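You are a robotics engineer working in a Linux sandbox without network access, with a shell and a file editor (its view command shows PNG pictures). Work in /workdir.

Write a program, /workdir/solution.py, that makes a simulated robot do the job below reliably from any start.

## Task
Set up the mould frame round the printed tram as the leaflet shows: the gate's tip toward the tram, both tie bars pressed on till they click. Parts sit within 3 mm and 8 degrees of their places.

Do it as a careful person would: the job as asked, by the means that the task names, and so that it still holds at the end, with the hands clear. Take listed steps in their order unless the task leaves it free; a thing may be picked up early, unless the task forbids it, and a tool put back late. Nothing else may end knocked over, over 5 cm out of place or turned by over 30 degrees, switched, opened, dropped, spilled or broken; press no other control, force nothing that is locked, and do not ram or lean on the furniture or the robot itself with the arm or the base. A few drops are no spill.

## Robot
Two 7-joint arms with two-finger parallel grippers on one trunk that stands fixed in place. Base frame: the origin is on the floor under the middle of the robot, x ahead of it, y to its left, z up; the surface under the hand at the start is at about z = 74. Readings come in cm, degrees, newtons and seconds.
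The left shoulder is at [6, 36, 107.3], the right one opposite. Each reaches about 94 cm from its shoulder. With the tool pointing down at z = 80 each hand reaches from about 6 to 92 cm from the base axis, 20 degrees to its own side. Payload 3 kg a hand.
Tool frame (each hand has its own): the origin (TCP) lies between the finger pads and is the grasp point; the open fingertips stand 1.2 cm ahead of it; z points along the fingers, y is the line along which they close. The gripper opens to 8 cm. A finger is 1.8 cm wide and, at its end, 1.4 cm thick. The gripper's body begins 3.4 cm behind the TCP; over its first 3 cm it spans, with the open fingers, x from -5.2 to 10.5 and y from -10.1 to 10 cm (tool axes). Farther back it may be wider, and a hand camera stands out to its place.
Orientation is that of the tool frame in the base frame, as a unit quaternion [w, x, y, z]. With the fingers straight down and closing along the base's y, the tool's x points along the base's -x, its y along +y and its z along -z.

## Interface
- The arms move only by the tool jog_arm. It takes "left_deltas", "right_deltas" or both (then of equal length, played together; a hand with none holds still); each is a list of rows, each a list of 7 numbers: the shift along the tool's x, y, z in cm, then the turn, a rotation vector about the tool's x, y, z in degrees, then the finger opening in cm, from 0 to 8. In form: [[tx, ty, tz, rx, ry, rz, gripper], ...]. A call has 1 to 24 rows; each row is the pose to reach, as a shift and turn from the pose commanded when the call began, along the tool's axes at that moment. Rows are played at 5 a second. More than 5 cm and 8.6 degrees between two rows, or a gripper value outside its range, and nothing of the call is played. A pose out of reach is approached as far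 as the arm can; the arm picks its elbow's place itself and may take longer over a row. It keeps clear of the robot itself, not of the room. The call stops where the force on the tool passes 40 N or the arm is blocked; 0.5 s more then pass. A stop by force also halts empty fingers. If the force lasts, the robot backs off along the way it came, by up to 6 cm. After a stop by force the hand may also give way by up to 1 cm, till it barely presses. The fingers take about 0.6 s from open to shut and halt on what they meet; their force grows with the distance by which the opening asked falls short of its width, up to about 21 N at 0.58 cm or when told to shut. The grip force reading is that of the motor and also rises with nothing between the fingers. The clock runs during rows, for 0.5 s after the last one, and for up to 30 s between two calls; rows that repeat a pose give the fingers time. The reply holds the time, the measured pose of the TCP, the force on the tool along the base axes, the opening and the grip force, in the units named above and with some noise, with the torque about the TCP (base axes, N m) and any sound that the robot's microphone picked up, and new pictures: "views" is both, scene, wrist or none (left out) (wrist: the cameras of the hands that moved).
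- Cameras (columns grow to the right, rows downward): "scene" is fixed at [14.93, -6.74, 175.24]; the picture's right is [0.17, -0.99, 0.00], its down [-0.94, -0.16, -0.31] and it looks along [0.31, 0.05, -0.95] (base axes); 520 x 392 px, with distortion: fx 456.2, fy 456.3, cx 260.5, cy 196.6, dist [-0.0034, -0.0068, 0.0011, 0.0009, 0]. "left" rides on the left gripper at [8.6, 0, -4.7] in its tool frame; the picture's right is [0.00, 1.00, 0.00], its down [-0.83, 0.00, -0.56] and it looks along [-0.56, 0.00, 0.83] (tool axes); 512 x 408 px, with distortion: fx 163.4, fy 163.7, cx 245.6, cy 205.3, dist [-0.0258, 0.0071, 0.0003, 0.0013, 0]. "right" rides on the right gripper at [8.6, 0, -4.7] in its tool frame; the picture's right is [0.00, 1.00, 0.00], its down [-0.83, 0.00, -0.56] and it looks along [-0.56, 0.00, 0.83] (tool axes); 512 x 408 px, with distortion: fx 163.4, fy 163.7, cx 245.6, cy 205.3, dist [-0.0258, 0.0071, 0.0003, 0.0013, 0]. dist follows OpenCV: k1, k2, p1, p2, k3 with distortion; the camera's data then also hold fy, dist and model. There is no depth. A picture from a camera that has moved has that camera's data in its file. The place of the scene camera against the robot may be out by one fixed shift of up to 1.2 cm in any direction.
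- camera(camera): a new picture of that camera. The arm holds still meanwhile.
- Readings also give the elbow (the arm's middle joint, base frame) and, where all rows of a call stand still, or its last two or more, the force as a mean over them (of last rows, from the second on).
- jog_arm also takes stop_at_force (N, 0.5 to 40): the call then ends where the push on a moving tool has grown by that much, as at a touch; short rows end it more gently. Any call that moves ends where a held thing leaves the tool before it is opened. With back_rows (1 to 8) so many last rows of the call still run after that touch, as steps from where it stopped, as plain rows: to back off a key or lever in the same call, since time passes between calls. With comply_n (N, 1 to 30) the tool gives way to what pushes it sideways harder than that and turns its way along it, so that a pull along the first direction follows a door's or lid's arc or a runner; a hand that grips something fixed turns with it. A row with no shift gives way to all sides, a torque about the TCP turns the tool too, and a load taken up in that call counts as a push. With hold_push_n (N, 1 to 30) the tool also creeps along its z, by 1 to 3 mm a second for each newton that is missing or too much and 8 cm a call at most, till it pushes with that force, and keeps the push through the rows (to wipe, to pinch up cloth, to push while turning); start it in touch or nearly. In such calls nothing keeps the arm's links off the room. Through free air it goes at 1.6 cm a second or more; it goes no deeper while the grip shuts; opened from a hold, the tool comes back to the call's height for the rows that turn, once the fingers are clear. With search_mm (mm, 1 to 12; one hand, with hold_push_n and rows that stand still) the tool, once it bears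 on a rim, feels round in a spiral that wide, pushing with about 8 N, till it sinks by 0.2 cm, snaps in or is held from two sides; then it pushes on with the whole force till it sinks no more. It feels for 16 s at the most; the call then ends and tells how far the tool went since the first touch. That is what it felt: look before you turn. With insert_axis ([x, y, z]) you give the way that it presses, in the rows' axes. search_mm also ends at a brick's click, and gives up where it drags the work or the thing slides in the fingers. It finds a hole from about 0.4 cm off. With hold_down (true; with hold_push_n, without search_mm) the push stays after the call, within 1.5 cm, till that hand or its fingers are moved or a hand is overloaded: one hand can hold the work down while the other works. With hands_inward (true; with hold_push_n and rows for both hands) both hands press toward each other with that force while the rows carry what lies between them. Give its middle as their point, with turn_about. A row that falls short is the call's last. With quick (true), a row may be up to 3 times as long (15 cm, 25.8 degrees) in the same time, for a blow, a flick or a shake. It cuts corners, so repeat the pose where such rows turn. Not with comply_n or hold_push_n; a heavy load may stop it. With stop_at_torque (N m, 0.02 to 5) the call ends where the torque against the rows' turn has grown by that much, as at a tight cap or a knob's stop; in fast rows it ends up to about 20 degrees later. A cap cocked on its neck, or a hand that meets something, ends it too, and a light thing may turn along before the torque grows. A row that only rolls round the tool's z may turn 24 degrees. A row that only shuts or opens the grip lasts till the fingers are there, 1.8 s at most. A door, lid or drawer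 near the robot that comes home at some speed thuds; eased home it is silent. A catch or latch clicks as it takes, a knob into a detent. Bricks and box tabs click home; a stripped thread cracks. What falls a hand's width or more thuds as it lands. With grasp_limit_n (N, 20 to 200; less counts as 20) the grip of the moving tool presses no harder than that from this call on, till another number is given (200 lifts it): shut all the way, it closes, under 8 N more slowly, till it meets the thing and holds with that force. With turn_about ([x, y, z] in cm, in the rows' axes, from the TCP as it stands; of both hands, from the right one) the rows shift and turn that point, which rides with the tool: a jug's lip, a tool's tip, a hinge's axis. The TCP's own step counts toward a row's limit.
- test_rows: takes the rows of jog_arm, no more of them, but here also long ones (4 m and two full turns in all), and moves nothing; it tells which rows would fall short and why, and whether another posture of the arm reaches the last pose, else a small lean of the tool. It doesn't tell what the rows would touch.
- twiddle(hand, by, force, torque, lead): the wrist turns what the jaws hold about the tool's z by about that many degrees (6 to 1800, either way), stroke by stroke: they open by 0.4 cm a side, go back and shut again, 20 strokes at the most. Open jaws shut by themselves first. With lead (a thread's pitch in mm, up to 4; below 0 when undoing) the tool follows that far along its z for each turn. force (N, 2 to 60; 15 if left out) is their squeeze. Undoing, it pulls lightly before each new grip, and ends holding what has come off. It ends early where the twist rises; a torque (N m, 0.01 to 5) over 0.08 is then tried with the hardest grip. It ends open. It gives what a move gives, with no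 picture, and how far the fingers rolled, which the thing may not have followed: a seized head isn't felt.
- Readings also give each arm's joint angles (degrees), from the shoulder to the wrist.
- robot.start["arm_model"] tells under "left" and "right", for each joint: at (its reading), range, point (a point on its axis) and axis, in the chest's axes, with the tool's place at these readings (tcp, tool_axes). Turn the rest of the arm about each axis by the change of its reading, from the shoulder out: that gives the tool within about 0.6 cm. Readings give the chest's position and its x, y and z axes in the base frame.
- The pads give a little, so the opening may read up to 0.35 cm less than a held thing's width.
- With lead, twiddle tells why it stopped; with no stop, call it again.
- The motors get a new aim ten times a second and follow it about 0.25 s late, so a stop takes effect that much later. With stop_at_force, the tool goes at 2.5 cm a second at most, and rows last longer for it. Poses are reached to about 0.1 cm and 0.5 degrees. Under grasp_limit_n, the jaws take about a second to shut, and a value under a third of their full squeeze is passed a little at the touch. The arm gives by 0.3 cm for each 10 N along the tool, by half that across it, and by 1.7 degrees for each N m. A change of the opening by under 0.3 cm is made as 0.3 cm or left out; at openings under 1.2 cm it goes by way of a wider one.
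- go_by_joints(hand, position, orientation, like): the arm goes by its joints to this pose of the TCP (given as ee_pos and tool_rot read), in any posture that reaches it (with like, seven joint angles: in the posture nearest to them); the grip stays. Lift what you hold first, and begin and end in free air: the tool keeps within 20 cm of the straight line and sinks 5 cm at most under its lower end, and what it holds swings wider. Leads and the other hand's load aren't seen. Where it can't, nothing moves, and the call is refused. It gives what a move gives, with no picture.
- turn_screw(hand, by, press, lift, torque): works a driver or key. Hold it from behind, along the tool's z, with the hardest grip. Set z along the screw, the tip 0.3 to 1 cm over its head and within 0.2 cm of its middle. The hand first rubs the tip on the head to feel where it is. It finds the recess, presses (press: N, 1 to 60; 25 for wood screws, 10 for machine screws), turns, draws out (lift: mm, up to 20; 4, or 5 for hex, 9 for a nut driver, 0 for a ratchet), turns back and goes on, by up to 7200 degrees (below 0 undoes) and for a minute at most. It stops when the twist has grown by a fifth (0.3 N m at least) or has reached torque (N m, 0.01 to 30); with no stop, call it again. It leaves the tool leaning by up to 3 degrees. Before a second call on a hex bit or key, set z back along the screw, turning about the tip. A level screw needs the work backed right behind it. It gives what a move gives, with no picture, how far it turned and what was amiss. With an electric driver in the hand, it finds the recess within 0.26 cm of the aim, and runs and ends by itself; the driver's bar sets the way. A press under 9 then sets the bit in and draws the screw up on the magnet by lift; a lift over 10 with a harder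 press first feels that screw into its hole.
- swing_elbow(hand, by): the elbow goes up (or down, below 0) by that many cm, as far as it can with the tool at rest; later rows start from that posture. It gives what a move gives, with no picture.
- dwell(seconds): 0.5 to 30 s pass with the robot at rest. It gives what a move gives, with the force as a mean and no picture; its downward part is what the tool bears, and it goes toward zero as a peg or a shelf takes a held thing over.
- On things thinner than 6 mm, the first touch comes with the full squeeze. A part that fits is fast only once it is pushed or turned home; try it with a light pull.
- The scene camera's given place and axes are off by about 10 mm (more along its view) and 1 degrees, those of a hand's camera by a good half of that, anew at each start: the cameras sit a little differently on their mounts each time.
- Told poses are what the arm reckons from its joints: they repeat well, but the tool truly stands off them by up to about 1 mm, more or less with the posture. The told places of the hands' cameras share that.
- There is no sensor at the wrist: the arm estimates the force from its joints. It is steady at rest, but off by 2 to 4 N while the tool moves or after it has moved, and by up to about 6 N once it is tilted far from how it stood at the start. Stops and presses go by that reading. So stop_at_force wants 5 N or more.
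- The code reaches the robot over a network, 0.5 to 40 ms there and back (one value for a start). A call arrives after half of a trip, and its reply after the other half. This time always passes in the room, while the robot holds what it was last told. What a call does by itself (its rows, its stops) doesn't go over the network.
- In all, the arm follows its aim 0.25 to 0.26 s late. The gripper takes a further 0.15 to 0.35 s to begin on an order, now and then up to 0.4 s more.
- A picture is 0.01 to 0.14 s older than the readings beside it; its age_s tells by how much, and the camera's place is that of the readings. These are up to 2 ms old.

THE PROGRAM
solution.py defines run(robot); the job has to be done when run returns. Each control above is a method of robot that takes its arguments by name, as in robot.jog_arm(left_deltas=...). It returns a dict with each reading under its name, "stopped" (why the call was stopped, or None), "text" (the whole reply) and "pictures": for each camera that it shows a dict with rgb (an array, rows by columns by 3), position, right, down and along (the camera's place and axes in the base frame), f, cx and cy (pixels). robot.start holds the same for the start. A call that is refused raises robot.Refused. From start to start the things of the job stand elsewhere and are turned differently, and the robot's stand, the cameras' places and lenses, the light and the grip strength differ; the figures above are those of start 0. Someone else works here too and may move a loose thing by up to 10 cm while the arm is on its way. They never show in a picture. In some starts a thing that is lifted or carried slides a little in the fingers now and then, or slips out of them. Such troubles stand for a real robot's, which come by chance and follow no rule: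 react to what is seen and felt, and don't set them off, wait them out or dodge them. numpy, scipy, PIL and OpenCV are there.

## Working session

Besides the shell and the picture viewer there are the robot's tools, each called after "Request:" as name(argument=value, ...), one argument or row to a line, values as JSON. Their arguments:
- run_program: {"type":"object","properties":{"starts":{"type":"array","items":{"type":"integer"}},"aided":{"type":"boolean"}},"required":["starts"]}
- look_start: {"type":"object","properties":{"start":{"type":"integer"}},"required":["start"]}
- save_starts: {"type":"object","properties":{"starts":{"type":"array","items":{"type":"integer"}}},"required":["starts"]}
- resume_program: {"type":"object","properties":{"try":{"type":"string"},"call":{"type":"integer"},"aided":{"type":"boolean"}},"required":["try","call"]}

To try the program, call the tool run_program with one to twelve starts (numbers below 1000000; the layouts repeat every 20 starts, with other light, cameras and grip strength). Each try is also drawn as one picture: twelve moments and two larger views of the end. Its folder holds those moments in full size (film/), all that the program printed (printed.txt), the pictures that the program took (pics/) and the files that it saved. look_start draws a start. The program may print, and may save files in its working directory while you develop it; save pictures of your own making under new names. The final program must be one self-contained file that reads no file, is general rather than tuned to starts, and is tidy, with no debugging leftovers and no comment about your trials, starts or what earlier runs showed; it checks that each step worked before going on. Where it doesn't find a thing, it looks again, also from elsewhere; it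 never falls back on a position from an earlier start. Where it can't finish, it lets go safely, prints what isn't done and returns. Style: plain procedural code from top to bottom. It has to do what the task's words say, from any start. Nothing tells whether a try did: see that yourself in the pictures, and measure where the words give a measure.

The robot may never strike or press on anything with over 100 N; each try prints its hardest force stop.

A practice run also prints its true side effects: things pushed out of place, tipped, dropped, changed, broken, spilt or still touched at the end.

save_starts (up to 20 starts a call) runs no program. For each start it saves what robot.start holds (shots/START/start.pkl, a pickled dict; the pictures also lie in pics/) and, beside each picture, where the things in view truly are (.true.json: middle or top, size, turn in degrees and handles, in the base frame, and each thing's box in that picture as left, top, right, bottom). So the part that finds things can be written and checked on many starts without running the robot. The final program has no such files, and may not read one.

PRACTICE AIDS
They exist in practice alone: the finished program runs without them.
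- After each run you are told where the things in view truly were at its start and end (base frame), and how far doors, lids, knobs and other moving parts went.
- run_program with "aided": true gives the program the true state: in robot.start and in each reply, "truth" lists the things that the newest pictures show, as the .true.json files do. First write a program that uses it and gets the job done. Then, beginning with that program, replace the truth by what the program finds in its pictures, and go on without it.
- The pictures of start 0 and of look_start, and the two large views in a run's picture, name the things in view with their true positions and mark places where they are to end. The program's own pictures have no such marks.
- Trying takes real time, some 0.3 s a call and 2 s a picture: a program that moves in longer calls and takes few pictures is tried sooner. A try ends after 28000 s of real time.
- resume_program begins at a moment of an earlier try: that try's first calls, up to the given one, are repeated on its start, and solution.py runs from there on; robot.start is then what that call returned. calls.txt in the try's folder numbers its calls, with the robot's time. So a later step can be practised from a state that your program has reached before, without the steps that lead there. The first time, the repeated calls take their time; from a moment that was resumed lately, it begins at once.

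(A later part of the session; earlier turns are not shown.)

View /workdir/v/a.png

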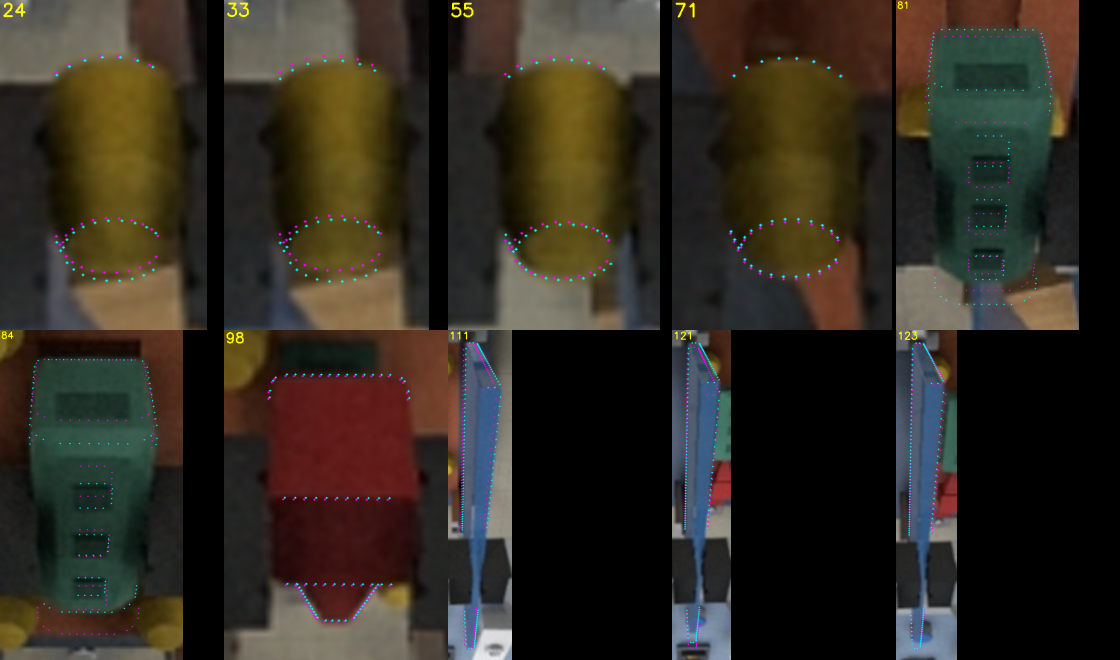

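```bash
cd /workdir && wc -l src/* && cat src/a_head.py src/b_see.py
```

```text
  218 src/a_head.py
  157 src/b_see.py
  161 src/c_find.py
   99 src/d_room.py
  122 src/e_move.py
  126 src/g_survey.py
  192 src/h_plan.py
  170 src/k_pick.py
   68 src/y_run.py
   93 src/z_dev.py
 1406 total
"""Sets up the mould frame round the printed tram, in the leaflet's order.

Lengths are in cm and angles in degrees. A pose is a 4 x 4 matrix in the robot's base frame.
The frame's own axes are u (toward the red arrow), v (across) and z (up from the table).
"""
import functools
import itertools
from types import SimpleNamespace

import cv2
import numpy as np
from scipy import ndimage
from scipy.spatial import ConvexHull
from scipy.spatial.transform import Rotation

TABLE = 74.0
SIDE = {"left": 1, "right": -1}

job = SimpleNamespace()


class Setback(Exception):
    """A step did not work."""


def check(condition, complaint):
    if not condition:
        raise Setback(complaint)


# ---------------------------------------------------------------- poses

def shift(x=0.0, y=0.0, z=0.0):
    pose = np.eye(4)
    pose[:3, 3] = x, y, z
    return pose


def turn(axis, angle):
    pose = np.eye(4)
    pose[:3, :3] = Rotation.from_euler(axis, angle, degrees=True).as_matrix()
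    return pose


def from_row(row):
    """The pose of a shift and a rotation vector."""
    pose = shift(*row[:3])
    pose[:3, :3] = Rotation.from_rotvec(np.array(row[3:6], float), degrees=True).as_matrix()
    return pose


def to_row(pose):
    return np.r_[pose[:3, 3], Rotation.from_matrix(pose[:3, :3]).as_rotvec(degrees=True)]


def inverse(pose):
    return np.linalg.inv(pose)


def apply(pose, points):
    return points @ pose[:3, :3].T + pose[:3, 3]


def unit(vectors):
    return vectors / np.linalg.norm(vectors, axis=-1, keepdims=True)


def gap(a, b):
    """The distance and the angle between two poses."""
    row = to_row(inverse(a) @ b)
    return np.linalg.norm(row[:3]), np.linalg.norm(row[3:])


def apart(a, b):
    """The level distance between two poses."""
    return np.hypot(*(a[:2, 3] - b[:2, 3]))


def upright(pose):
    return shift(*pose[:3, 3]) @ turn("z", np.degrees(np.arctan2(pose[1, 0], pose[0, 0])))


DOWN = turn("y", 180)


# ---------------------------------------------------------------- shapes

def rect(x0, x1, y0, y1, z):
    return np.array([[x, y, z] for x in (x0, x1) for y in (y0, y1)], float)


def box(x0, x1, y0, y1, z0, z1):
    return np.vstack([rect(x0, x1, y0, y1, z0), rect(x0, x1, y0, y1, z1)])


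def stack(x, y, *levels):
    """A convex solid of rectangles about (x, y), each given as (half length, half width, z)."""
    return np.vstack([rect(x - a, x + a, y - b, y + b, z) for a, b, z in levels])


def lathe(x, y, *levels):
    """A convex solid of circles about (x, y), each given as (radius, z)."""
    angles = np.radians(np.arange(0, 360, 15))
    return np.array([[x + r * np.cos(a), y + r * np.sin(a), z] for r, z in levels for a in angles])


def face_planes(solid):
    return np.unique(ConvexHull(solid).equations.round(6) + 0.0, axis=0)


def skin_points(solids, spacing):
    """Points spread over the faces of convex solids."""
    points = []
    for solid in solids:
        for triangle in solid[ConvexHull(solid).simplices]:
            n = int(np.linalg.norm(triangle - np.roll(triangle, 1, 0), axis=1).max() / spacing) + 1
            points.append(np.array([(i, j, n - i - j) for i in range(n + 1) for j in range(n + 1 - i)]) @ triangle / n)
    points = np.vstack(points)
    return np.vstack([*solids, points[np.unique((points / spacing).round(), axis=0, return_index=True)[1]]])


def make_shape(solids, spacing):
    """A union of convex solids, with points along its outer edges and over its faces."""
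    planes = [face_planes(solid) for solid in solids]
    edges = []
    for solid in solids:
        hull = ConvexHull(solid)
        for face, corners in enumerate(hull.simplices):
            for k, other in enumerate(hull.neighbors[face]):
                normals = hull.equations[[face, other], :3]
                p, q = solid[np.delete(corners, k)]
                length = np.linalg.norm(q - p)
                if other > face and normals[0] @ normals[1] < 0.999 and length > 0.08:
                    n = max(1, int(length / spacing))
                    edges += [[p + (q - p) * (i + 1) / (n + 1), (q - p) / length, *normals] for i in range(n)]
    edges = np.array(edges)
    point, a, b = edges[:, 0], edges[:, 2], edges[:, 3]
    cosine = (a * b).sum(1, keepdims=True)
    covered = np.zeros(len(edges), bool)
    for probe in (a + unit(cosine * a - b), b + unit(cosine * b - a), a + b):
        for faces in planes:
            covered |= ((point + 0.01 * probe) @ faces[:, :3].T + faces[:, 3]).max(1) < 0
    corners = np.vstack(solids)
    return SimpleNamespace(solids=solids, planes=planes, edges=edges[~covered], skin=skin_points(solids, 0.4),
                           corners=corners, low=corners.min(0), high=corners.max(0))


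PLATE, POST, STUD = 1.19, 6.45, 7.17
BED, POCKET, WALL = 1.65, 1.15, 5.1
SHORT_SLOT, LONG_SLOT = 7.235, 3.135
BED_STUDS = [(-4.70, -1.80), (-4.70, 1.80), (2.77, 1.80)]
TRAM_POCKET, GATE_POCKET = -0.60, 5.01
BLOCK_SLOTS, BLOCK_FLOOR = (-6.9, -2.3, 2.3, 6.9), 0.8


def base_solids():
    lip = POST - 0.15
    post = [np.vstack([box(6.34, 7.02, 2.24, 2.915, PLATE, lip), rect(6.34, 6.87, 2.24, 2.765, POST)]),
            np.vstack([box(6.34, 8.13, 3.353, 4.025, PLATE, lip), rect(6.34, 8.13, 3.5, 4.025, POST)]),
            np.vstack([box(7.455, 8.13, 2.24, 4.025, PLATE, lip), rect(7.605, 8.13, 2.24, 4.025, POST)]),
            box(6.82, 7.61, 2.715, 3.505, PLATE, POST),
            stack(SHORT_SLOT, LONG_SLOT, (0.34, 0.34, POST), (0.34, 0.34, 7.02), (0.225, 0.225, STUD))]
    arrow = np.array([[u, v, z] for u, v in ((8.42, 0), (9.72, 1.21), (9.72, -1.21)) for z in (1.0, PLATE + 0.02)])
    return [box(-9.97, 9.97, -5.17, 5.17, 0, PLATE), box(-12.17, 12.17, -1.17, 1.17, 0, 0.4), arrow,
            stack(-4.5, 0, (0.69, 0.69, PLATE), (0.69, 0.69, 1.82)),
            stack(3.0, 0, (0.43, 0.43, PLATE), (0.43, 0.43, 1.82))] + [
        solid * [i, j, 1] for solid in post for i in (-1, 1) for j in (-1, 1)]


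def bed_solids():
    ends = [(-6.945, -3.235), (2.04, 4.07), (5.945, 6.945)]
    return ([box(x0, x1, -2.127, 2.127, 0, BED) for x0, x1 in ends]
            + [box(-6.235, 6.235, 1.036, 2.856, 0, BED) * [1, side, 1] for side in (-1, 1)]
            + [box(4.0, 6.0, 0.935, 2.127, 0, BED) * [1, side, 1] for side in (-1, 1)]
            + [box(-6.0, 6.0, -2.0, 2.0, 0, POCKET)]
            + [lathe(x, y, (0.35, BED), (0.35, 2.23)) for x, y in BED_STUDS])


def tram_solids():
    body = stack(0, 0, (2.42, 0.9, 0), (2.56, 1.0, 0.22), (2.56, 1.0, 1.87), (2.56, 0.66, 2.11))
    return [body] + [stack(x, 0, (0.32, 0.32, 2.0), (0.32, 0.32, 2.2)) for x in (-1.4, 0, 1.4)]


def gate_solids():
    tip = np.array([[x, side * y, z] for x, y, heights in ((-0.89, 0.69, (0.73, 1.68)), (-2.87, 0.24, (1.04, 1.36)))
                    for z in heights for side in (-1, 1)])
    return [stack(0, 0, (0.8, 0.8, 0), (0.89, 0.89, 0.25), (0.89, 0.89, 1.95)), tip]


SHAPES = {
    "base": make_shape(base_solids(), 0.25),
    "bed": make_shape(bed_solids(), 0.2),
    "cone": make_shape([lathe(0, 0, (0.68, 0), (0.68, 1.11), (0.455, 1.645))], 0.1),
    "tram": make_shape(tram_solids(), 0.15),
    "gate": make_shape(gate_solids(), 0.12),
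    "long wall": make_shape([box(-6.78, 6.78, -0.2, 0.2, 0, WALL)], 0.2),
    "short wall": make_shape([box(-2.68, 2.68, -0.2, 0.2, 0, WALL)], 0.15),
    "tie bar": make_shape([box(-4.025, 4.025, -0.9, 0.9, 0, 1.3)], 0.15),
    "block": make_shape([box(-4.0, 4.0, -8.8, 8.8, 0, 1.8)], 0.25),
}


def finger_solids(opening):
    """The two fingers in the tool frame."""
    y = opening / 2
    pad = box(-0.9, 0.9, y, y + 1.45, -0.7, 1.2)
    shank = np.vstack([rect(-0.9, 0.9, y + 0.6, y + 1.5, -0.7), box(-1.05, 1.05, y + 1.1, y + 2.65, -3.4, -2.4)])
    return [solid * [1, side, 1] for solid in (pad, shank) for side in (-1, 1)]


FINGER_SKIN = skin_points(finger_solids(0.02), 0.2)
BODY_SKIN = np.vstack([
    skin_points([stack(0, 0, (2.1, 10.2, -3.4), (3.3, 10.2, -8)), box(-5.2, 0, -1.7, 1.7, -7, -4.4),
                 box(0, 10.5, -1.6, 1.6, -7, -3.4)], 0.45),
    skin_points([box(-3.3, 3.3, -10.2, 10.2, -12.6, -8), box(-5.2, 10.5, -1.7, 1.7, -10, -7),
                 lathe(0, 0, (8.5, -12.6), (8.5, -26))], 1.2)])


# ---------------------------------------------------------------- pictures

def make_view(hand, picture, tool, opening):
    """A hand camera's picture, white-balanced on the gripper's grey body."""
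    image = picture["rgb"].astype(np.float32)
    grey = np.median(image[375:400, 60:450].reshape(-1, 3), axis=0)
    image *= grey.mean() / grey
    image *= 130 / np.percentile(image[:300].mean(2), 65)
    axes = np.c_[picture["right"], picture["down"], picture["along"]]
    told = shift(*picture["position"])
    told[:3, :3] = Rotation.from_matrix(axes).as_matrix()
    lens = (picture["f"], picture["fy"], picture["cx"] - 0.5, picture["cy"] - 0.5, *picture["dist"])
    return SimpleNamespace(hand=hand, image=image, told=told, lens=lens, tool=tool, opening=opening, colours={})


def camera_pose(view):
    return view.told @ job.mount[view.hand]


def project(view, points):
    """The pixels of points; those that are not in front of the camera land far outside."""
    fx, fy, cx, cy, k1, k2, p1, p2, k3 = view.lens
    local = apply(inverse(camera_pose(view)), points)
    ahead = local[..., 2] > 0.33 * np.linalg.norm(local, axis=-1)
    depth = np.where(ahead, local[..., 2], 1e3)
    x, y = local[..., 0] / depth, local[..., 1] / depth
    r = x * x + y * y
    gain = 1 + r * (k1 + r * (k2 + r * k3))
    pixels = np.stack([fx * (x * gain + 2 * p1 * x * y + p2 * (r + 2 * x * x)) + cx,
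                       fy * (y * gain + p1 * (r + 2 * y * y) + 2 * p2 * x * y) + cy], -1)
    pixels[~ahead] = -1e4
    return pixels


def sample(image, pixels, how=cv2.INTER_LINEAR):
    pixels = pixels.astype(np.float32)
    return cv2.remap(image, pixels[..., 0], pixels[..., 1], how)


def silhouette(view, solids, pose):
    mask = np.zeros(view.image.shape[:2], np.uint8)
    for solid in solids:
        pixels = project(view, apply(pose, solid))
        pixels = pixels[pixels[:, 0] > -5e3]
        if len(pixels) > 2:
            cv2.fillConvexPoly(mask, cv2.convexHull((pixels * 16).astype(np.int32)), 255, cv2.LINE_AA, 4)
    return mask > 200


def open_area(view):
    """The pixels that the hand itself does not cover."""
    fingers = silhouette(view, finger_solids(view.opening), view.tool)
    body = project(view, apply(view.tool, np.array([[2.2, 0, -3.4]])))[0, 1]
    area = cv2.dilate(fingers.astype(np.uint8), np.ones((3, 3), np.uint8)) == 0
    area[int(body) - 3:] = area[:3] = area[:, :3] = area[:, -3:] = False
    return area.astype(np.uint8)


def hidden(points, eye, things):
    """Which of the points lie behind one of the things, seen from the eye."""
    result = np.zeros(len(points), bool)
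    for thing in things:
        local = apply(inverse(thing.pose), points)
        rays = apply(inverse(thing.pose), eye) - local
        shape = SHAPES[thing.kind]
        middle, radius = (shape.low + shape.high) / 2, np.linalg.norm(shape.high - shape.low) / 2
        near = np.flatnonzero(np.linalg.norm(np.cross(middle - local, unit(rays)), axis=1) < radius)
        for faces in shape.planes if len(near) else ():
            height = local[near] @ faces[:, :3].T + faces[:, 3] + 0.005
            slope = rays[near] @ faces[:, :3].T
            crossing = -height / np.where(abs(slope) < 1e-9, 1e-9, slope)
            enter = np.where(slope <= -1e-9, crossing, 0).max(1)
            leave = np.where(slope > -1e-9, crossing, 1).min(1)
            result[near] |= leave > enter + 1e-5
    return result


def make_thing(kind, pose):
    return SimpleNamespace(kind=kind, pose=pose, place=None)


def visible_edges(view, thing, others):
    """Points on the edges of a thing that show in a view, and the edges' directions."""
    eye = camera_pose(view)[:3, 3]
    edges = SHAPES[thing.kind].edges
    rays = unit(apply(inverse(thing.pose), eye) - edges[:, 0])
    a, b = (rays * edges[:, 2]).sum(1), (rays * edges[:, 3]).sum(1)
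    sharp = (edges[:, 2] * edges[:, 3]).sum(1) < 0.8
    edges = edges[(a * b < 0) | (sharp & (np.minimum(a, b) > 0.15))]
    points = apply(thing.pose, edges[:, 0])
    shown = sample(view.area, project(view, points)[None], cv2.INTER_NEAREST)[0] > 0
    edges, points = edges[shown], points[shown]
    shown = ~hidden(points, eye, [thing, *others])
    return points[shown], edges[shown, 1] @ thing.pose[:3, :3].T


def match_edges(view, thing, others, reach):
    """For each visible edge point: the pixels to the nearest edge in the picture, their change
    for each cm that the point moves, and how clear that edge is."""
    points, along = visible_edges(view, thing, others)
    pixels = project(view, points)
    change = np.stack([project(view, points + 0.01 * axis) - pixels for axis in np.eye(3)], -1) / 0.01
    tangent = (change @ along[..., None])[..., 0]
    long_enough = np.linalg.norm(tangent, axis=1) > 0.25 * np.linalg.norm(change, axis=(1, 2))
    points, pixels, change, tangent = (a[long_enough] for a in (points, pixels, change, tangent))
    if not len(points):
        return points, np.zeros(0), points, np.zeros(0)
    tangent = unit(tangent)
    normal = tangent[:, ::-1] * [-1, 1]
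    steps = np.arange(-reach - 1, reach + 1.01, 0.5)
    lines = pixels[:, None] + steps[:, None] * normal[:, None]
    profile = sum(sample(view.image, lines + k * tangent[:, None], cv2.INTER_CUBIC) for k in (-1, 0, 1)) / 3
    contrast = np.linalg.norm(profile[:, 2:] - profile[:, :-2], axis=2)
    before, peak, after = contrast[:, :-2], contrast[:, 1:-1], contrast[:, 2:]
    merit = (peak >= before) * (peak > after) * peak * np.exp(-(steps[2:-2] / reach) ** 2)
    best = np.arange(len(points)), merit.argmax(1)
    curve = np.minimum(before[best] - 2 * peak[best] + after[best], -1e-6)
    offset = steps[2:-2][best[1]] + np.clip(0.25 * (before[best] - after[best]) / curve, -0.5, 0.5)
    clarity = np.clip((peak[best] - 4) / 16, 0, 1) * (merit[best] > 0)
    return points, offset, (normal[:, None] @ change)[:, 0], clarity


def motion_rows(points, slopes, frame):
    """How the pixels change when the points make a small shift and turn about a frame."""
    local, slopes = apply(inverse(frame), points), slopes @ frame[:3, :3]
    return np.c_[slopes, np.radians(np.cross(local, slopes))]


def fit(thing, views, others, spread, reaches, frame=None, mount_spread=(0,) * 6):
    """Lays the edges of a thing on those in the views. Spread is how far its pose may be off about
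    the frame, mount_spread how far the camera's may be. Returns the pose and the share of edges found."""
    frame = shift(*thing.pose[:3, 3]) if frame is None else frame
    stiffness = 1 / np.maximum(np.r_[spread, mount_spread], 1e-4) ** 2
    total, pose, support = np.zeros(12), thing.pose, 0.0
    for reach in reaches:
        rows, offsets, clarities = [], [], []
        for view in views:
            points, offset, slopes, clarity = match_edges(view, make_thing(thing.kind, pose), others, reach)
            rows.append(np.c_[motion_rows(points, slopes, frame), -motion_rows(points, slopes, camera_pose(view))])
            offsets.append(offset)
            clarities.append(clarity)
        rows, offsets, clarities = np.vstack(rows), np.concatenate(offsets), np.concatenate(clarities)
        if len(rows) < 8:
            return thing.pose, 0.0
        step = np.zeros(12)
        for scale in (0.6, 0.4, 0.3, 0.2, 0.2, 0.2):
            weights = clarities / (1 + ((offsets - rows @ step) / (scale * reach)) ** 2)
            step = np.linalg.solve(rows.T @ (rows * weights[:, None]) + np.diag(stiffness),
                                   rows.T @ (weights * offsets) - stiffness * total)
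        total += step
        pose = frame @ from_row(total[:6]) @ inverse(frame) @ thing.pose
        if any(mount_spread):
            job.mount[views[0].hand] = job.mount[views[0].hand] @ from_row(step[6:])
        support = np.mean(np.sqrt(clarities) * (abs(offsets - rows @ step) < 0.8))
    return pose, support
```

```bash
cd /workdir && cat src/c_find.py src/d_room.py src/e_move.py
```

```text
# ---------------------------------------------------------------- finding things

COLOURS = {  # hue from and to, saturation from and to, brightness from and to
    "base": (195, 245, 0.14, 0.6, 0, 999),
    "mat": (30, 60, 0.085, 0.27, 55, 999),
    "block": (25, 40, 0.28, 0.58, 40, 999),
    "long wall": (190, 255, 0.15, 0.8, 50, 999),
    "short wall": (190, 255, 0.15, 0.8, 50, 999),
    "bed": (11, 26, 0.42, 1.1, 25, 999),
    "tram": (138, 180, 0.2, 0.62, 25, 999),
    "gate": (-15, 10.5, 0.42, 1.1, 25, 999),
    "cone": (37, 58, 0.45, 1.1, 35, 999),
    "tie bar": (-360, 360, -1, 0.3, -99, 76),
}
FAINT, CLEAR = 0.12, 0.25  # scores from which a thing counts as still there, and as newly found


def colour_map(view, kind):
    """How well each pixel matches the colour of a kind of thing, from 0 to 1."""
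    if kind not in view.colours:
        hue0, hue1, pale, rich, dark, bright = COLOURS[kind]
        hue, saturation, value = cv2.split(cv2.cvtColor(cv2.GaussianBlur(view.image, (0, 0), 0.6), cv2.COLOR_RGB2HSV))
        hue = abs((hue - (hue0 + hue1) / 2 + 180) % 360 - 180)
        margins = [((hue1 - hue0) / 2 - hue) / 6, (saturation - pale) / 0.1, (rich - saturation) / 0.1,
                   (value - dark) / 16, (bright - value) / 16]
        view.colours[kind] = np.clip(0.5 + np.min(margins, axis=0), 0, 1)
    return view.colours[kind]


def colour_at(kind, grid, views, others):
    """How well a grid of points matches a colour, over the views that show them, near ones first."""
    seen, evidence = 1e-12, 0.0
    for view in views:
        area = view.area.copy()
        for thing in others:
            area[silhouette(view, SHAPES[thing.kind].solids, thing.pose)] = 0
        pixels = project(view, grid)
        weight = sample(area, pixels, cv2.INTER_NEAREST) / ((grid - camera_pose(view)[:3, 3]) ** 2).sum(-1) ** 2
        seen, evidence = seen + weight, evidence + weight * sample(colour_map(view, kind), pixels)
    return (evidence / seen).astype(np.float32)


def footprint_peaks(kind, rest, views, others, middle, extent, count):
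    """The poses near a point at which the footprint of a thing, resting so, best fills its colour."""
    cell, corners = 0.25, apply(rest, SHAPES[kind].corners)
    steps = np.arange(-extent, extent + cell, cell)
    height = min(corners[:, 2].max() / 2, 1.2)
    grid = np.stack(np.meshgrid(middle[0] + steps, middle[1] + steps, [TABLE + height]), -1)[:, :, 0]
    evidence = colour_at(kind, grid, views, others)
    radius = int(np.hypot(corners[:, 0], corners[:, 1]).max() / cell) + 8
    yaws = np.arange(0, 360, 7.5)
    scores = []
    for yaw in yaws:
        inner = np.zeros((2 * radius + 1,) * 2, np.uint8)
        outline = apply(turn("z", yaw), corners)[:, :2] / cell + radius
        cv2.fillConvexPoly(inner, cv2.convexHull((outline * 16).astype(np.int32)), 1, cv2.LINE_8, 4)
        distance = cv2.distanceTransform(1 - inner, cv2.DIST_L2, 3) * cell
        ring = (distance > 0.4) & (distance < 1.6)
        scores.append(cv2.filter2D(evidence, -1, inner / inner.sum() - ring / ring.sum(), borderType=cv2.BORDER_CONSTANT))
    best, which = np.max(scores, axis=0), np.argmax(scores, axis=0)
    peaks = np.argwhere((best == ndimage.maximum_filter(best, 7)) & (best > 0.22))
    peaks = sorted(map(tuple, peaks), key=lambda cell_index: -best[cell_index])[:count]
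    return [shift(*grid[at][:2], TABLE) @ turn("z", yaws[which[at]]) @ rest for at in peaks]


def colour_match(thing, views, others):
    """How much more of its colour shows on a thing than round it."""
    skin = SHAPES[thing.kind].skin
    if "wall" in thing.kind:  # a clear wall is truly blue only along its top
        skin = skin * [1, 0, 0] + [0, 0, WALL - 0.2]
    points = apply(thing.pose, 0.75 * skin[::len(skin) // 150 + 1] + 0.25 * skin.mean(0))
    inside, outside = [], []
    for view in views:
        pixels = project(view, points)[None]
        shown = (sample(view.area, pixels, cv2.INTER_NEAREST)[0] > 0) & ~hidden(points, camera_pose(view)[:3, 3], others)
        if not shown.any():
            continue
        outline = silhouette(view, SHAPES[thing.kind].solids, thing.pose).astype(np.uint8)
        ring = cv2.dilate(outline, np.ones((11, 11), np.uint8)) > cv2.dilate(outline, np.ones((5, 5), np.uint8))
        for other in others:
            ring &= ~silhouette(view, SHAPES[other.kind].solids, other.pose)
        inside.append((sample(colour_map(view, thing.kind), pixels)[0][shown].mean(), shown.mean() * outline.sum()))
        outside.append(colour_map(view, thing.kind)[ring & (view.area > 0)])
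    if sum(weight for _, weight in inside) < 12:
        return 0.0
    matches, weights = zip(*inside)
    return np.average(matches, weights=weights) - np.concatenate([[0], *outside]).mean()


def spun(thing, angle):
    """The pose of a thing when it is turned on the spot."""
    shape = SHAPES[thing.kind]
    middle = shift(*apply(thing.pose, shape.skin.mean(0)))
    return middle @ turn("z", angle) @ inverse(middle) @ thing.pose


def best_fit(kind, pose, views, others):
    """Fits a thing from a rough pose, trying the ways round that look alike. Returns it with a score."""
    results = []
    for angle in {"bed": (0, 180), "gate": range(0, 360, 60)}.get(kind, (0,)):
        thing = make_thing(kind, spun(make_thing(kind, pose), angle))
        thing.pose, _ = fit(thing, views, others, (1, 1, 0, 0, 0, 15), (5, 4, 3, 2))
        thing.pose, support = fit(thing, views, others, (0.3, 0.3, 0.1, 0.5, 0.5, 5), (2, 1.5))
        thing.colour, thing.support = colour_match(thing, views, others), support
        thing.score = thing.colour * support
        results.append(thing)
    return max(results, key=lambda thing: thing.score)


def overlap(a, b):
    """Whether two things claim the same room."""
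    shape = SHAPES[b.kind]
    local = apply(inverse(b.pose) @ a.pose, SHAPES[a.kind].skin)
    return np.mean(np.all((local > shape.low - 0.2) & (local < shape.high + 0.2), axis=1)) > 0.3


def find(kind, views, others, middle, extent, count, least=CLEAR):
    """The things of a kind that the views show near a point, best first."""
    found = [best_fit(kind, pose, views, others)
             for pose in footprint_peaks(kind, np.eye(4), views, others, middle, extent, count + 4)]
    kept = []
    for thing in sorted(found, key=lambda thing: -thing.score):
        if thing.score > least and not any(overlap(thing, other) for other in kept + others):
            kept.append(thing)
    return kept[:count]


def walls_in(block, views, others):
    """The walls that stand in the slots of the block."""
    slots = [shift(z=TABLE + BLOCK_FLOOR - block.pose[2, 3]) @ upright(block.pose) @ shift(0, y) for y in BLOCK_SLOTS]
    walls = [make_thing("short wall", pose) for pose in slots]
    for _ in range(2):
        for slot, pose in enumerate(slots):
            rest = [wall for wall in walls[:slot] + walls[slot + 1:] if wall]
            options = [make_thing(kind, pose) for kind in ("long wall", "short wall")]
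            for wall in options:
                wall.pose, support = fit(wall, views, [block, *rest, *others], (0.5, 0.2, 0, 0, 0, 1), (4, 3, 2, 1.5),
                                         wall.pose)
                wall.colour = colour_match(wall, views, [block, *rest, *others])
                wall.score = support * wall.colour
            best = max(options, key=lambda wall: wall.score)
            walls[slot] = best if best.score > FAINT else None
    return [wall for wall in walls if wall]


def find_rack(views, others, middle, extent):
    """The slotted block and the walls in it. The walls hide the block's ends, so their tops are lined up too."""
    offsets = np.arange(-3.5, 3.5, 0.1)
    tops = np.array([[[x, y + offset, BLOCK_FLOOR + WALL] for x in range(-2, 3) for y in BLOCK_SLOTS] for offset in offsets])
    racks = []
    for block in find("block", views, others, middle, extent, 10, FAINT):
        blue = colour_at("short wall", apply(block.pose, tops), views, others).mean(1)
        if blue.max() < 0.15:
            racks.append([block])
            continue
        lined_up = best_fit("block", block.pose @ shift(0, offsets[blue.argmax()]), views, others)
        racks += [[option, *walls_in(option, views, others)] for option in (block, lined_up)]
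    rack = max(racks, key=lambda rack: sum(thing.score for thing in rack), default=[])
    return rack if sum(thing.score for thing in rack) > 0.45 else []


# ---------------------------------------------------------------- room for the hand

CELL, MAP_CORNER, MAP_SIZE = 0.1, np.array([15.0, -65.0]), (900, 1300)
MARGINS = (0.1, 0.2, 0.4, 0.8)


def stereo_points(view, neighbours):
    """Points above the table on which a view and its neighbours agree, found by sweeping a level plane."""
    def straighten(source):
        fx, fy, cx, cy, *distortion = source.lens
        matrix = np.array([[fx, 0, cx], [0, fy, cy], [0, 0, 1]])
        grey = cv2.GaussianBlur(source.image.mean(2), (0, 0), 0.8)
        grey = cv2.undistort(np.where(source.area > 0, grey, -1e4).astype(np.float32), matrix, np.array(distortion))
        return grey, camera_pose(source)[:3, :3] @ np.linalg.inv(matrix), camera_pose(source)[:3, 3]

    def mean(image):
        return cv2.blur(image, (9, 9))

    grey, rays, eye = straighten(view)
    spread = np.sqrt(np.maximum(mean(grey ** 2) - mean(grey) ** 2, 1))
    others = [straighten(source) for source in neighbours]
    drops = 1 / np.linspace(1 / (eye[2] - TABLE + 2), 1 / 11, 110)
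    scores = np.ones((len(drops), *grey.shape), np.float32)
    for score, drop in zip(scores, drops):
        for other, other_rays, other_eye in others:
            warp = np.linalg.inv(other_rays) @ (rays - np.outer(eye - other_eye, rays[2]) / drop)
            moved = cv2.warpPerspective(other, warp, grey.shape[::-1], borderValue=-1e4,
                                        flags=cv2.INTER_LINEAR | cv2.WARP_INVERSE_MAP)
            likeness = mean(grey * moved) - mean(grey) * mean(moved)
            variance = (spread ** 2 + mean(moved ** 2) - mean(moved) ** 2) / 2
            np.minimum(score, np.where(mean(moved) > 0, likeness / np.maximum(variance, 1), 0), out=score)
    level, best = scores.argmax(0), scores.max(0)
    scores[abs(np.arange(len(drops), dtype=np.int16)[:, None, None] - level.astype(np.int16)) < 8] = 0
    sure = (best > 0.8) & (best > scores.max(0) + 0.1) & (spread > 4) & (mean(grey) > 0)
    agreeing = sum(np.roll(sure, step, (0, 1)) & (abs(np.roll(level, step, (0, 1)) - level) < 3)
                   for step in np.ndindex(5, 5))
    rows, columns = np.nonzero(sure & (agreeing > 14))
    directions = np.c_[columns, rows, np.ones(len(rows))] @ rays.T
    points = eye - directions * (drops[level[rows, columns]] / directions[:, 2])[:, None]
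    return points[(directions[:, 2] < -0.2) & (points[:, 2] > TABLE + 1.5)]


def map_cells(points):
    cells = ((points[..., :2] - MAP_CORNER) / CELL).round().astype(int)
    return tuple(np.clip(cells, 0, np.array(MAP_SIZE) - 1).T)


def paint(heights, things):
    """Raises a height map to the tops of things."""
    heights = heights.copy()
    solids = [apply(thing.pose, solid) for thing in things for solid in SHAPES[thing.kind].solids]
    layer = np.zeros(MAP_SIZE, np.float32)
    for solid in sorted(solids, key=lambda solid: solid[:, 2].max()):
        outline = ((solid[:, :2] - MAP_CORNER) / CELL * 16)[:, ::-1].astype(np.int32)
        cv2.fillConvexPoly(layer, cv2.convexHull(outline), float(solid[:, 2].max() - TABLE), cv2.LINE_8, 4)
    return np.maximum(heights, layer)


def widen(heights, margin):
    size = 2 * round(margin / CELL) + 1
    return cv2.dilate(heights, cv2.getStructuringElement(cv2.MORPH_ELLIPSE, (size, size)))


def map_surroundings(points, views, things):
    """The heights of whatever stands about and is none of the known things, and where the mat lies."""
    axes = [corner + 0.5 * (np.arange(size // 5) + 0.4) for corner, size in zip(MAP_CORNER, MAP_SIZE)]
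    grid = np.stack(np.meshgrid(*axes, [TABLE], indexing="ij"), -1)[:, :, 0]
    mat = cv2.resize(colour_at("mat", grid, views, things), MAP_SIZE[::-1]) > 0.6
    known = widen(paint(np.zeros(MAP_SIZE, np.float32), things), 2.0) > 0
    _, which, counts = np.unique((points / 1.2).round(), axis=0, return_inverse=True, return_counts=True)
    points = points[(counts[which.ravel()] > 5) & ~(mat | known)[map_cells(points)]]
    heights = np.zeros(MAP_SIZE, np.float32)
    np.maximum.at(heights, map_cells(points), points[:, 2] - TABLE)
    heights = cv2.morphologyEx(heights, cv2.MORPH_CLOSE, np.ones((31, 31), np.uint8))
    heights = np.maximum(heights, cv2.morphologyEx(heights * (heights > 9), cv2.MORPH_CLOSE, np.ones((1, 131), np.uint8)))
    patches, _ = ndimage.label(cv2.erode(mat.astype(np.uint8), np.ones((11, 11), np.uint8)))
    largest = patches == np.argmax(np.bincount(patches.ravel())[1:]) + 1
    mat = cv2.fillConvexPoly(np.zeros(MAP_SIZE, np.uint8), cv2.convexHull(cv2.findNonZero(largest.astype(np.uint8))), 1)
    return np.maximum(widen(heights, 0.2), widen(heights * (heights > 9), 0.8)), mat > 0


def make_room(things):
    """Height maps of everything, widened by each of the margins."""
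    heights = paint(job.surroundings, things)
    return [widen(heights, margin) for margin in MARGINS]


def clearance(room, tool, opening, load=()):
    """The widest margin that the hand and its load keep at a pose, and so on their way straight down to it."""
    fingers = FINGER_SKIN + np.sign(FINGER_SKIN) * [0, opening / 2, 0]
    points = apply(tool, np.vstack([fingers, BODY_SKIN, *load]))
    cells, height, kept = map_cells(points), points[:, 2] - TABLE, 0.0
    for margin, heights in zip(MARGINS, room):
        if (height - heights[cells]).min() < 0.1:
            break
        kept = margin
    return kept


# ---------------------------------------------------------------- moving

def reading(hand, name):
    return np.array(job.reply[f"{hand}_{name}"], float)


def tool_pose(hand):
    pose = shift(*reading(hand, "ee_pos"))
    pose[:3, :3] = Rotation.from_quat(np.roll(reading(hand, "tool_rot"), -1)).as_matrix()
    return pose


def take_view(hand):
    picture = job.robot.camera(camera=hand)["pictures"][hand]
    view = make_view(hand, picture, tool_pose(hand), float(reading(hand, "grip_width")))
    view.area = open_area(view)
    return view


def shoulder(hand):
    return np.array(job.robot.start["chest position"]) + job.robot.start["arm_model"][hand]["point"][1]


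def heading(hand, pose):
    """The tool's turn about the vertical, and how far that is from the middle of the wrist's range."""
    x, y, _ = pose[:3, 3] - shoulder(hand)
    middle = np.degrees(np.arctan2(y, x)) - 45 * SIDE[hand]
    _, _, sine, cosine = Rotation.from_matrix((pose @ DOWN)[:3, :3]).as_quat()
    roll = (2 * np.degrees(np.arctan2(sine, cosine)) - middle + 180) % 360 - 180
    return middle + roll, roll


def spare_reach(hand, pose):
    """How much farther the arm could stretch from this pose of the tool."""
    axis = pose[:3, 2]
    arm = pose[:3, 3] - 20.7 * axis - shoulder(hand)
    return 71.9 - np.hypot(arm @ axis, np.linalg.norm(np.cross(arm, axis)) - 8.8)


def path(hand, start, goal, stride=4.0):
    """Poses on a straight line, turning the way round that the wrist can."""
    yaws = [heading(hand, pose)[0] for pose in (start, goal)]
    if gap(start, goal)[1] < 20:
        yaws[1] = yaws[0] + (yaws[1] - yaws[0] + 180) % 360 - 180
    leans = [to_row(turn("z", -yaw) @ pose @ DOWN)[3:] for yaw, pose in zip(yaws, (start, goal))]
    angle = abs(yaws[1] - yaws[0]) + np.linalg.norm(leans[1] - leans[0])
    count = int(max(gap(start, goal)[0] / stride, angle / 8)) + 1
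    ends = [np.r_[pose[:3, 3], yaw, lean] for pose, yaw, lean in zip((start, goal), yaws, leans)]
    return [shift(*step[:3]) @ turn("z", step[3]) @ from_row([0, 0, 0, *step[4:]]) @ DOWN
            for step in np.linspace(*ends, count + 1)[1:]]


def jog(hand, poses, **options):
    """Plays poses as rows. Returns why the arm stopped short, or None."""
    for first in range(0, len(poses), 20):
        batch = poses[first:first + 20]
        rows = [[*map(float, to_row(inverse(job.aim[hand]) @ pose)), float(job.opening[hand])] for pose in batch]
        job.reply = job.robot.jog_arm(**{f"{hand}_deltas": rows}, **options)
        job.aim[hand] = tool_pose(hand) if job.reply["stopped"] else batch[-1]
        job.clicks += "snap" in job.reply["text"].partition("heard:")[2]
        if job.load and reading(job.load.hand, "grip_width") < 0.15:
            job.load, job.focus = None, tool_pose(hand)[:2, 3]
            raise Setback("it slipped out of the fingers")
        if job.reply["stopped"]:
            return job.reply["stopped"]
    return None


def move(hand, goal, stride=4.0):
    """Moves straight through free air."""
    for _ in range(3):
        stopped = jog(hand, path(hand, job.aim[hand], goal, stride) + [goal])
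        check(not stopped, f"the arm was stopped ({stopped})")
        miss = to_row(inverse(goal) @ tool_pose(hand))
        if np.linalg.norm(miss[:3]) < 0.2 and np.linalg.norm(miss[3:]) < 1.0:
            job.aim[hand] = goal @ from_row(0.2 * miss)
            return
        job.aim[hand] = tool_pose(hand)
    check(np.linalg.norm(miss[:3]) < 1 and np.linalg.norm(miss[3:]) < 4, "the arm fell short of its aim")


def creep(hand, goal, force=8):
    """Moves slowly toward a pose till the tool gets there or meets something. Returns how far short it is."""
    jog(hand, path(hand, job.aim[hand], goal, 0.5) + [goal], stop_at_force=force)
    return gap(goal, tool_pose(hand))[0]


def set_opening(hand, opening):
    job.opening[hand] = opening
    jog(hand, [job.aim[hand]] * 3)
    return float(reading(hand, "grip_width"))


def above(x, y, height):
    """The tool pointing down at a height over the table."""
    return shift(x, y, TABLE + height) @ DOWN


def parking(hand):
    return above(36, 48 * SIDE[hand], 30)


def travel(hand, goal, opening, lowest=12):
    """Goes to a pose over everything that stands in the way: up, across and straight down.
    The other hand makes way first, and the fingers take their new opening on the way across."""
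    other = next(name for name in SIDE if name != hand)
    if gap(job.aim[other], parking(other))[0] > 2 and gap(goal, parking(hand))[0] > 2:
        travel(other, parking(other), 8.0, 24)
    room = make_room(job.things)
    load = [apply(job.load.in_hand, SHAPES[job.load.part.kind].skin)] if job.load else []
    for height in (lowest, 16, 20, 25, 30):
        ends = [shift(z=max(TABLE + max(height, lowest) - pose[2, 3], 0)) @ pose for pose in (job.aim[hand], goal)]
        if all(clearance(room, pose, 8, load) == MARGINS[-1] for pose in path(hand, *ends, 1.5)):
            break
    if gap(job.aim[hand], ends[0])[0] > 0.1:
        move(hand, ends[0])
    job.opening[hand] = opening
    move(hand, ends[1])
    if gap(ends[1], goal)[0] > 0.01:
        move(hand, goal)
```

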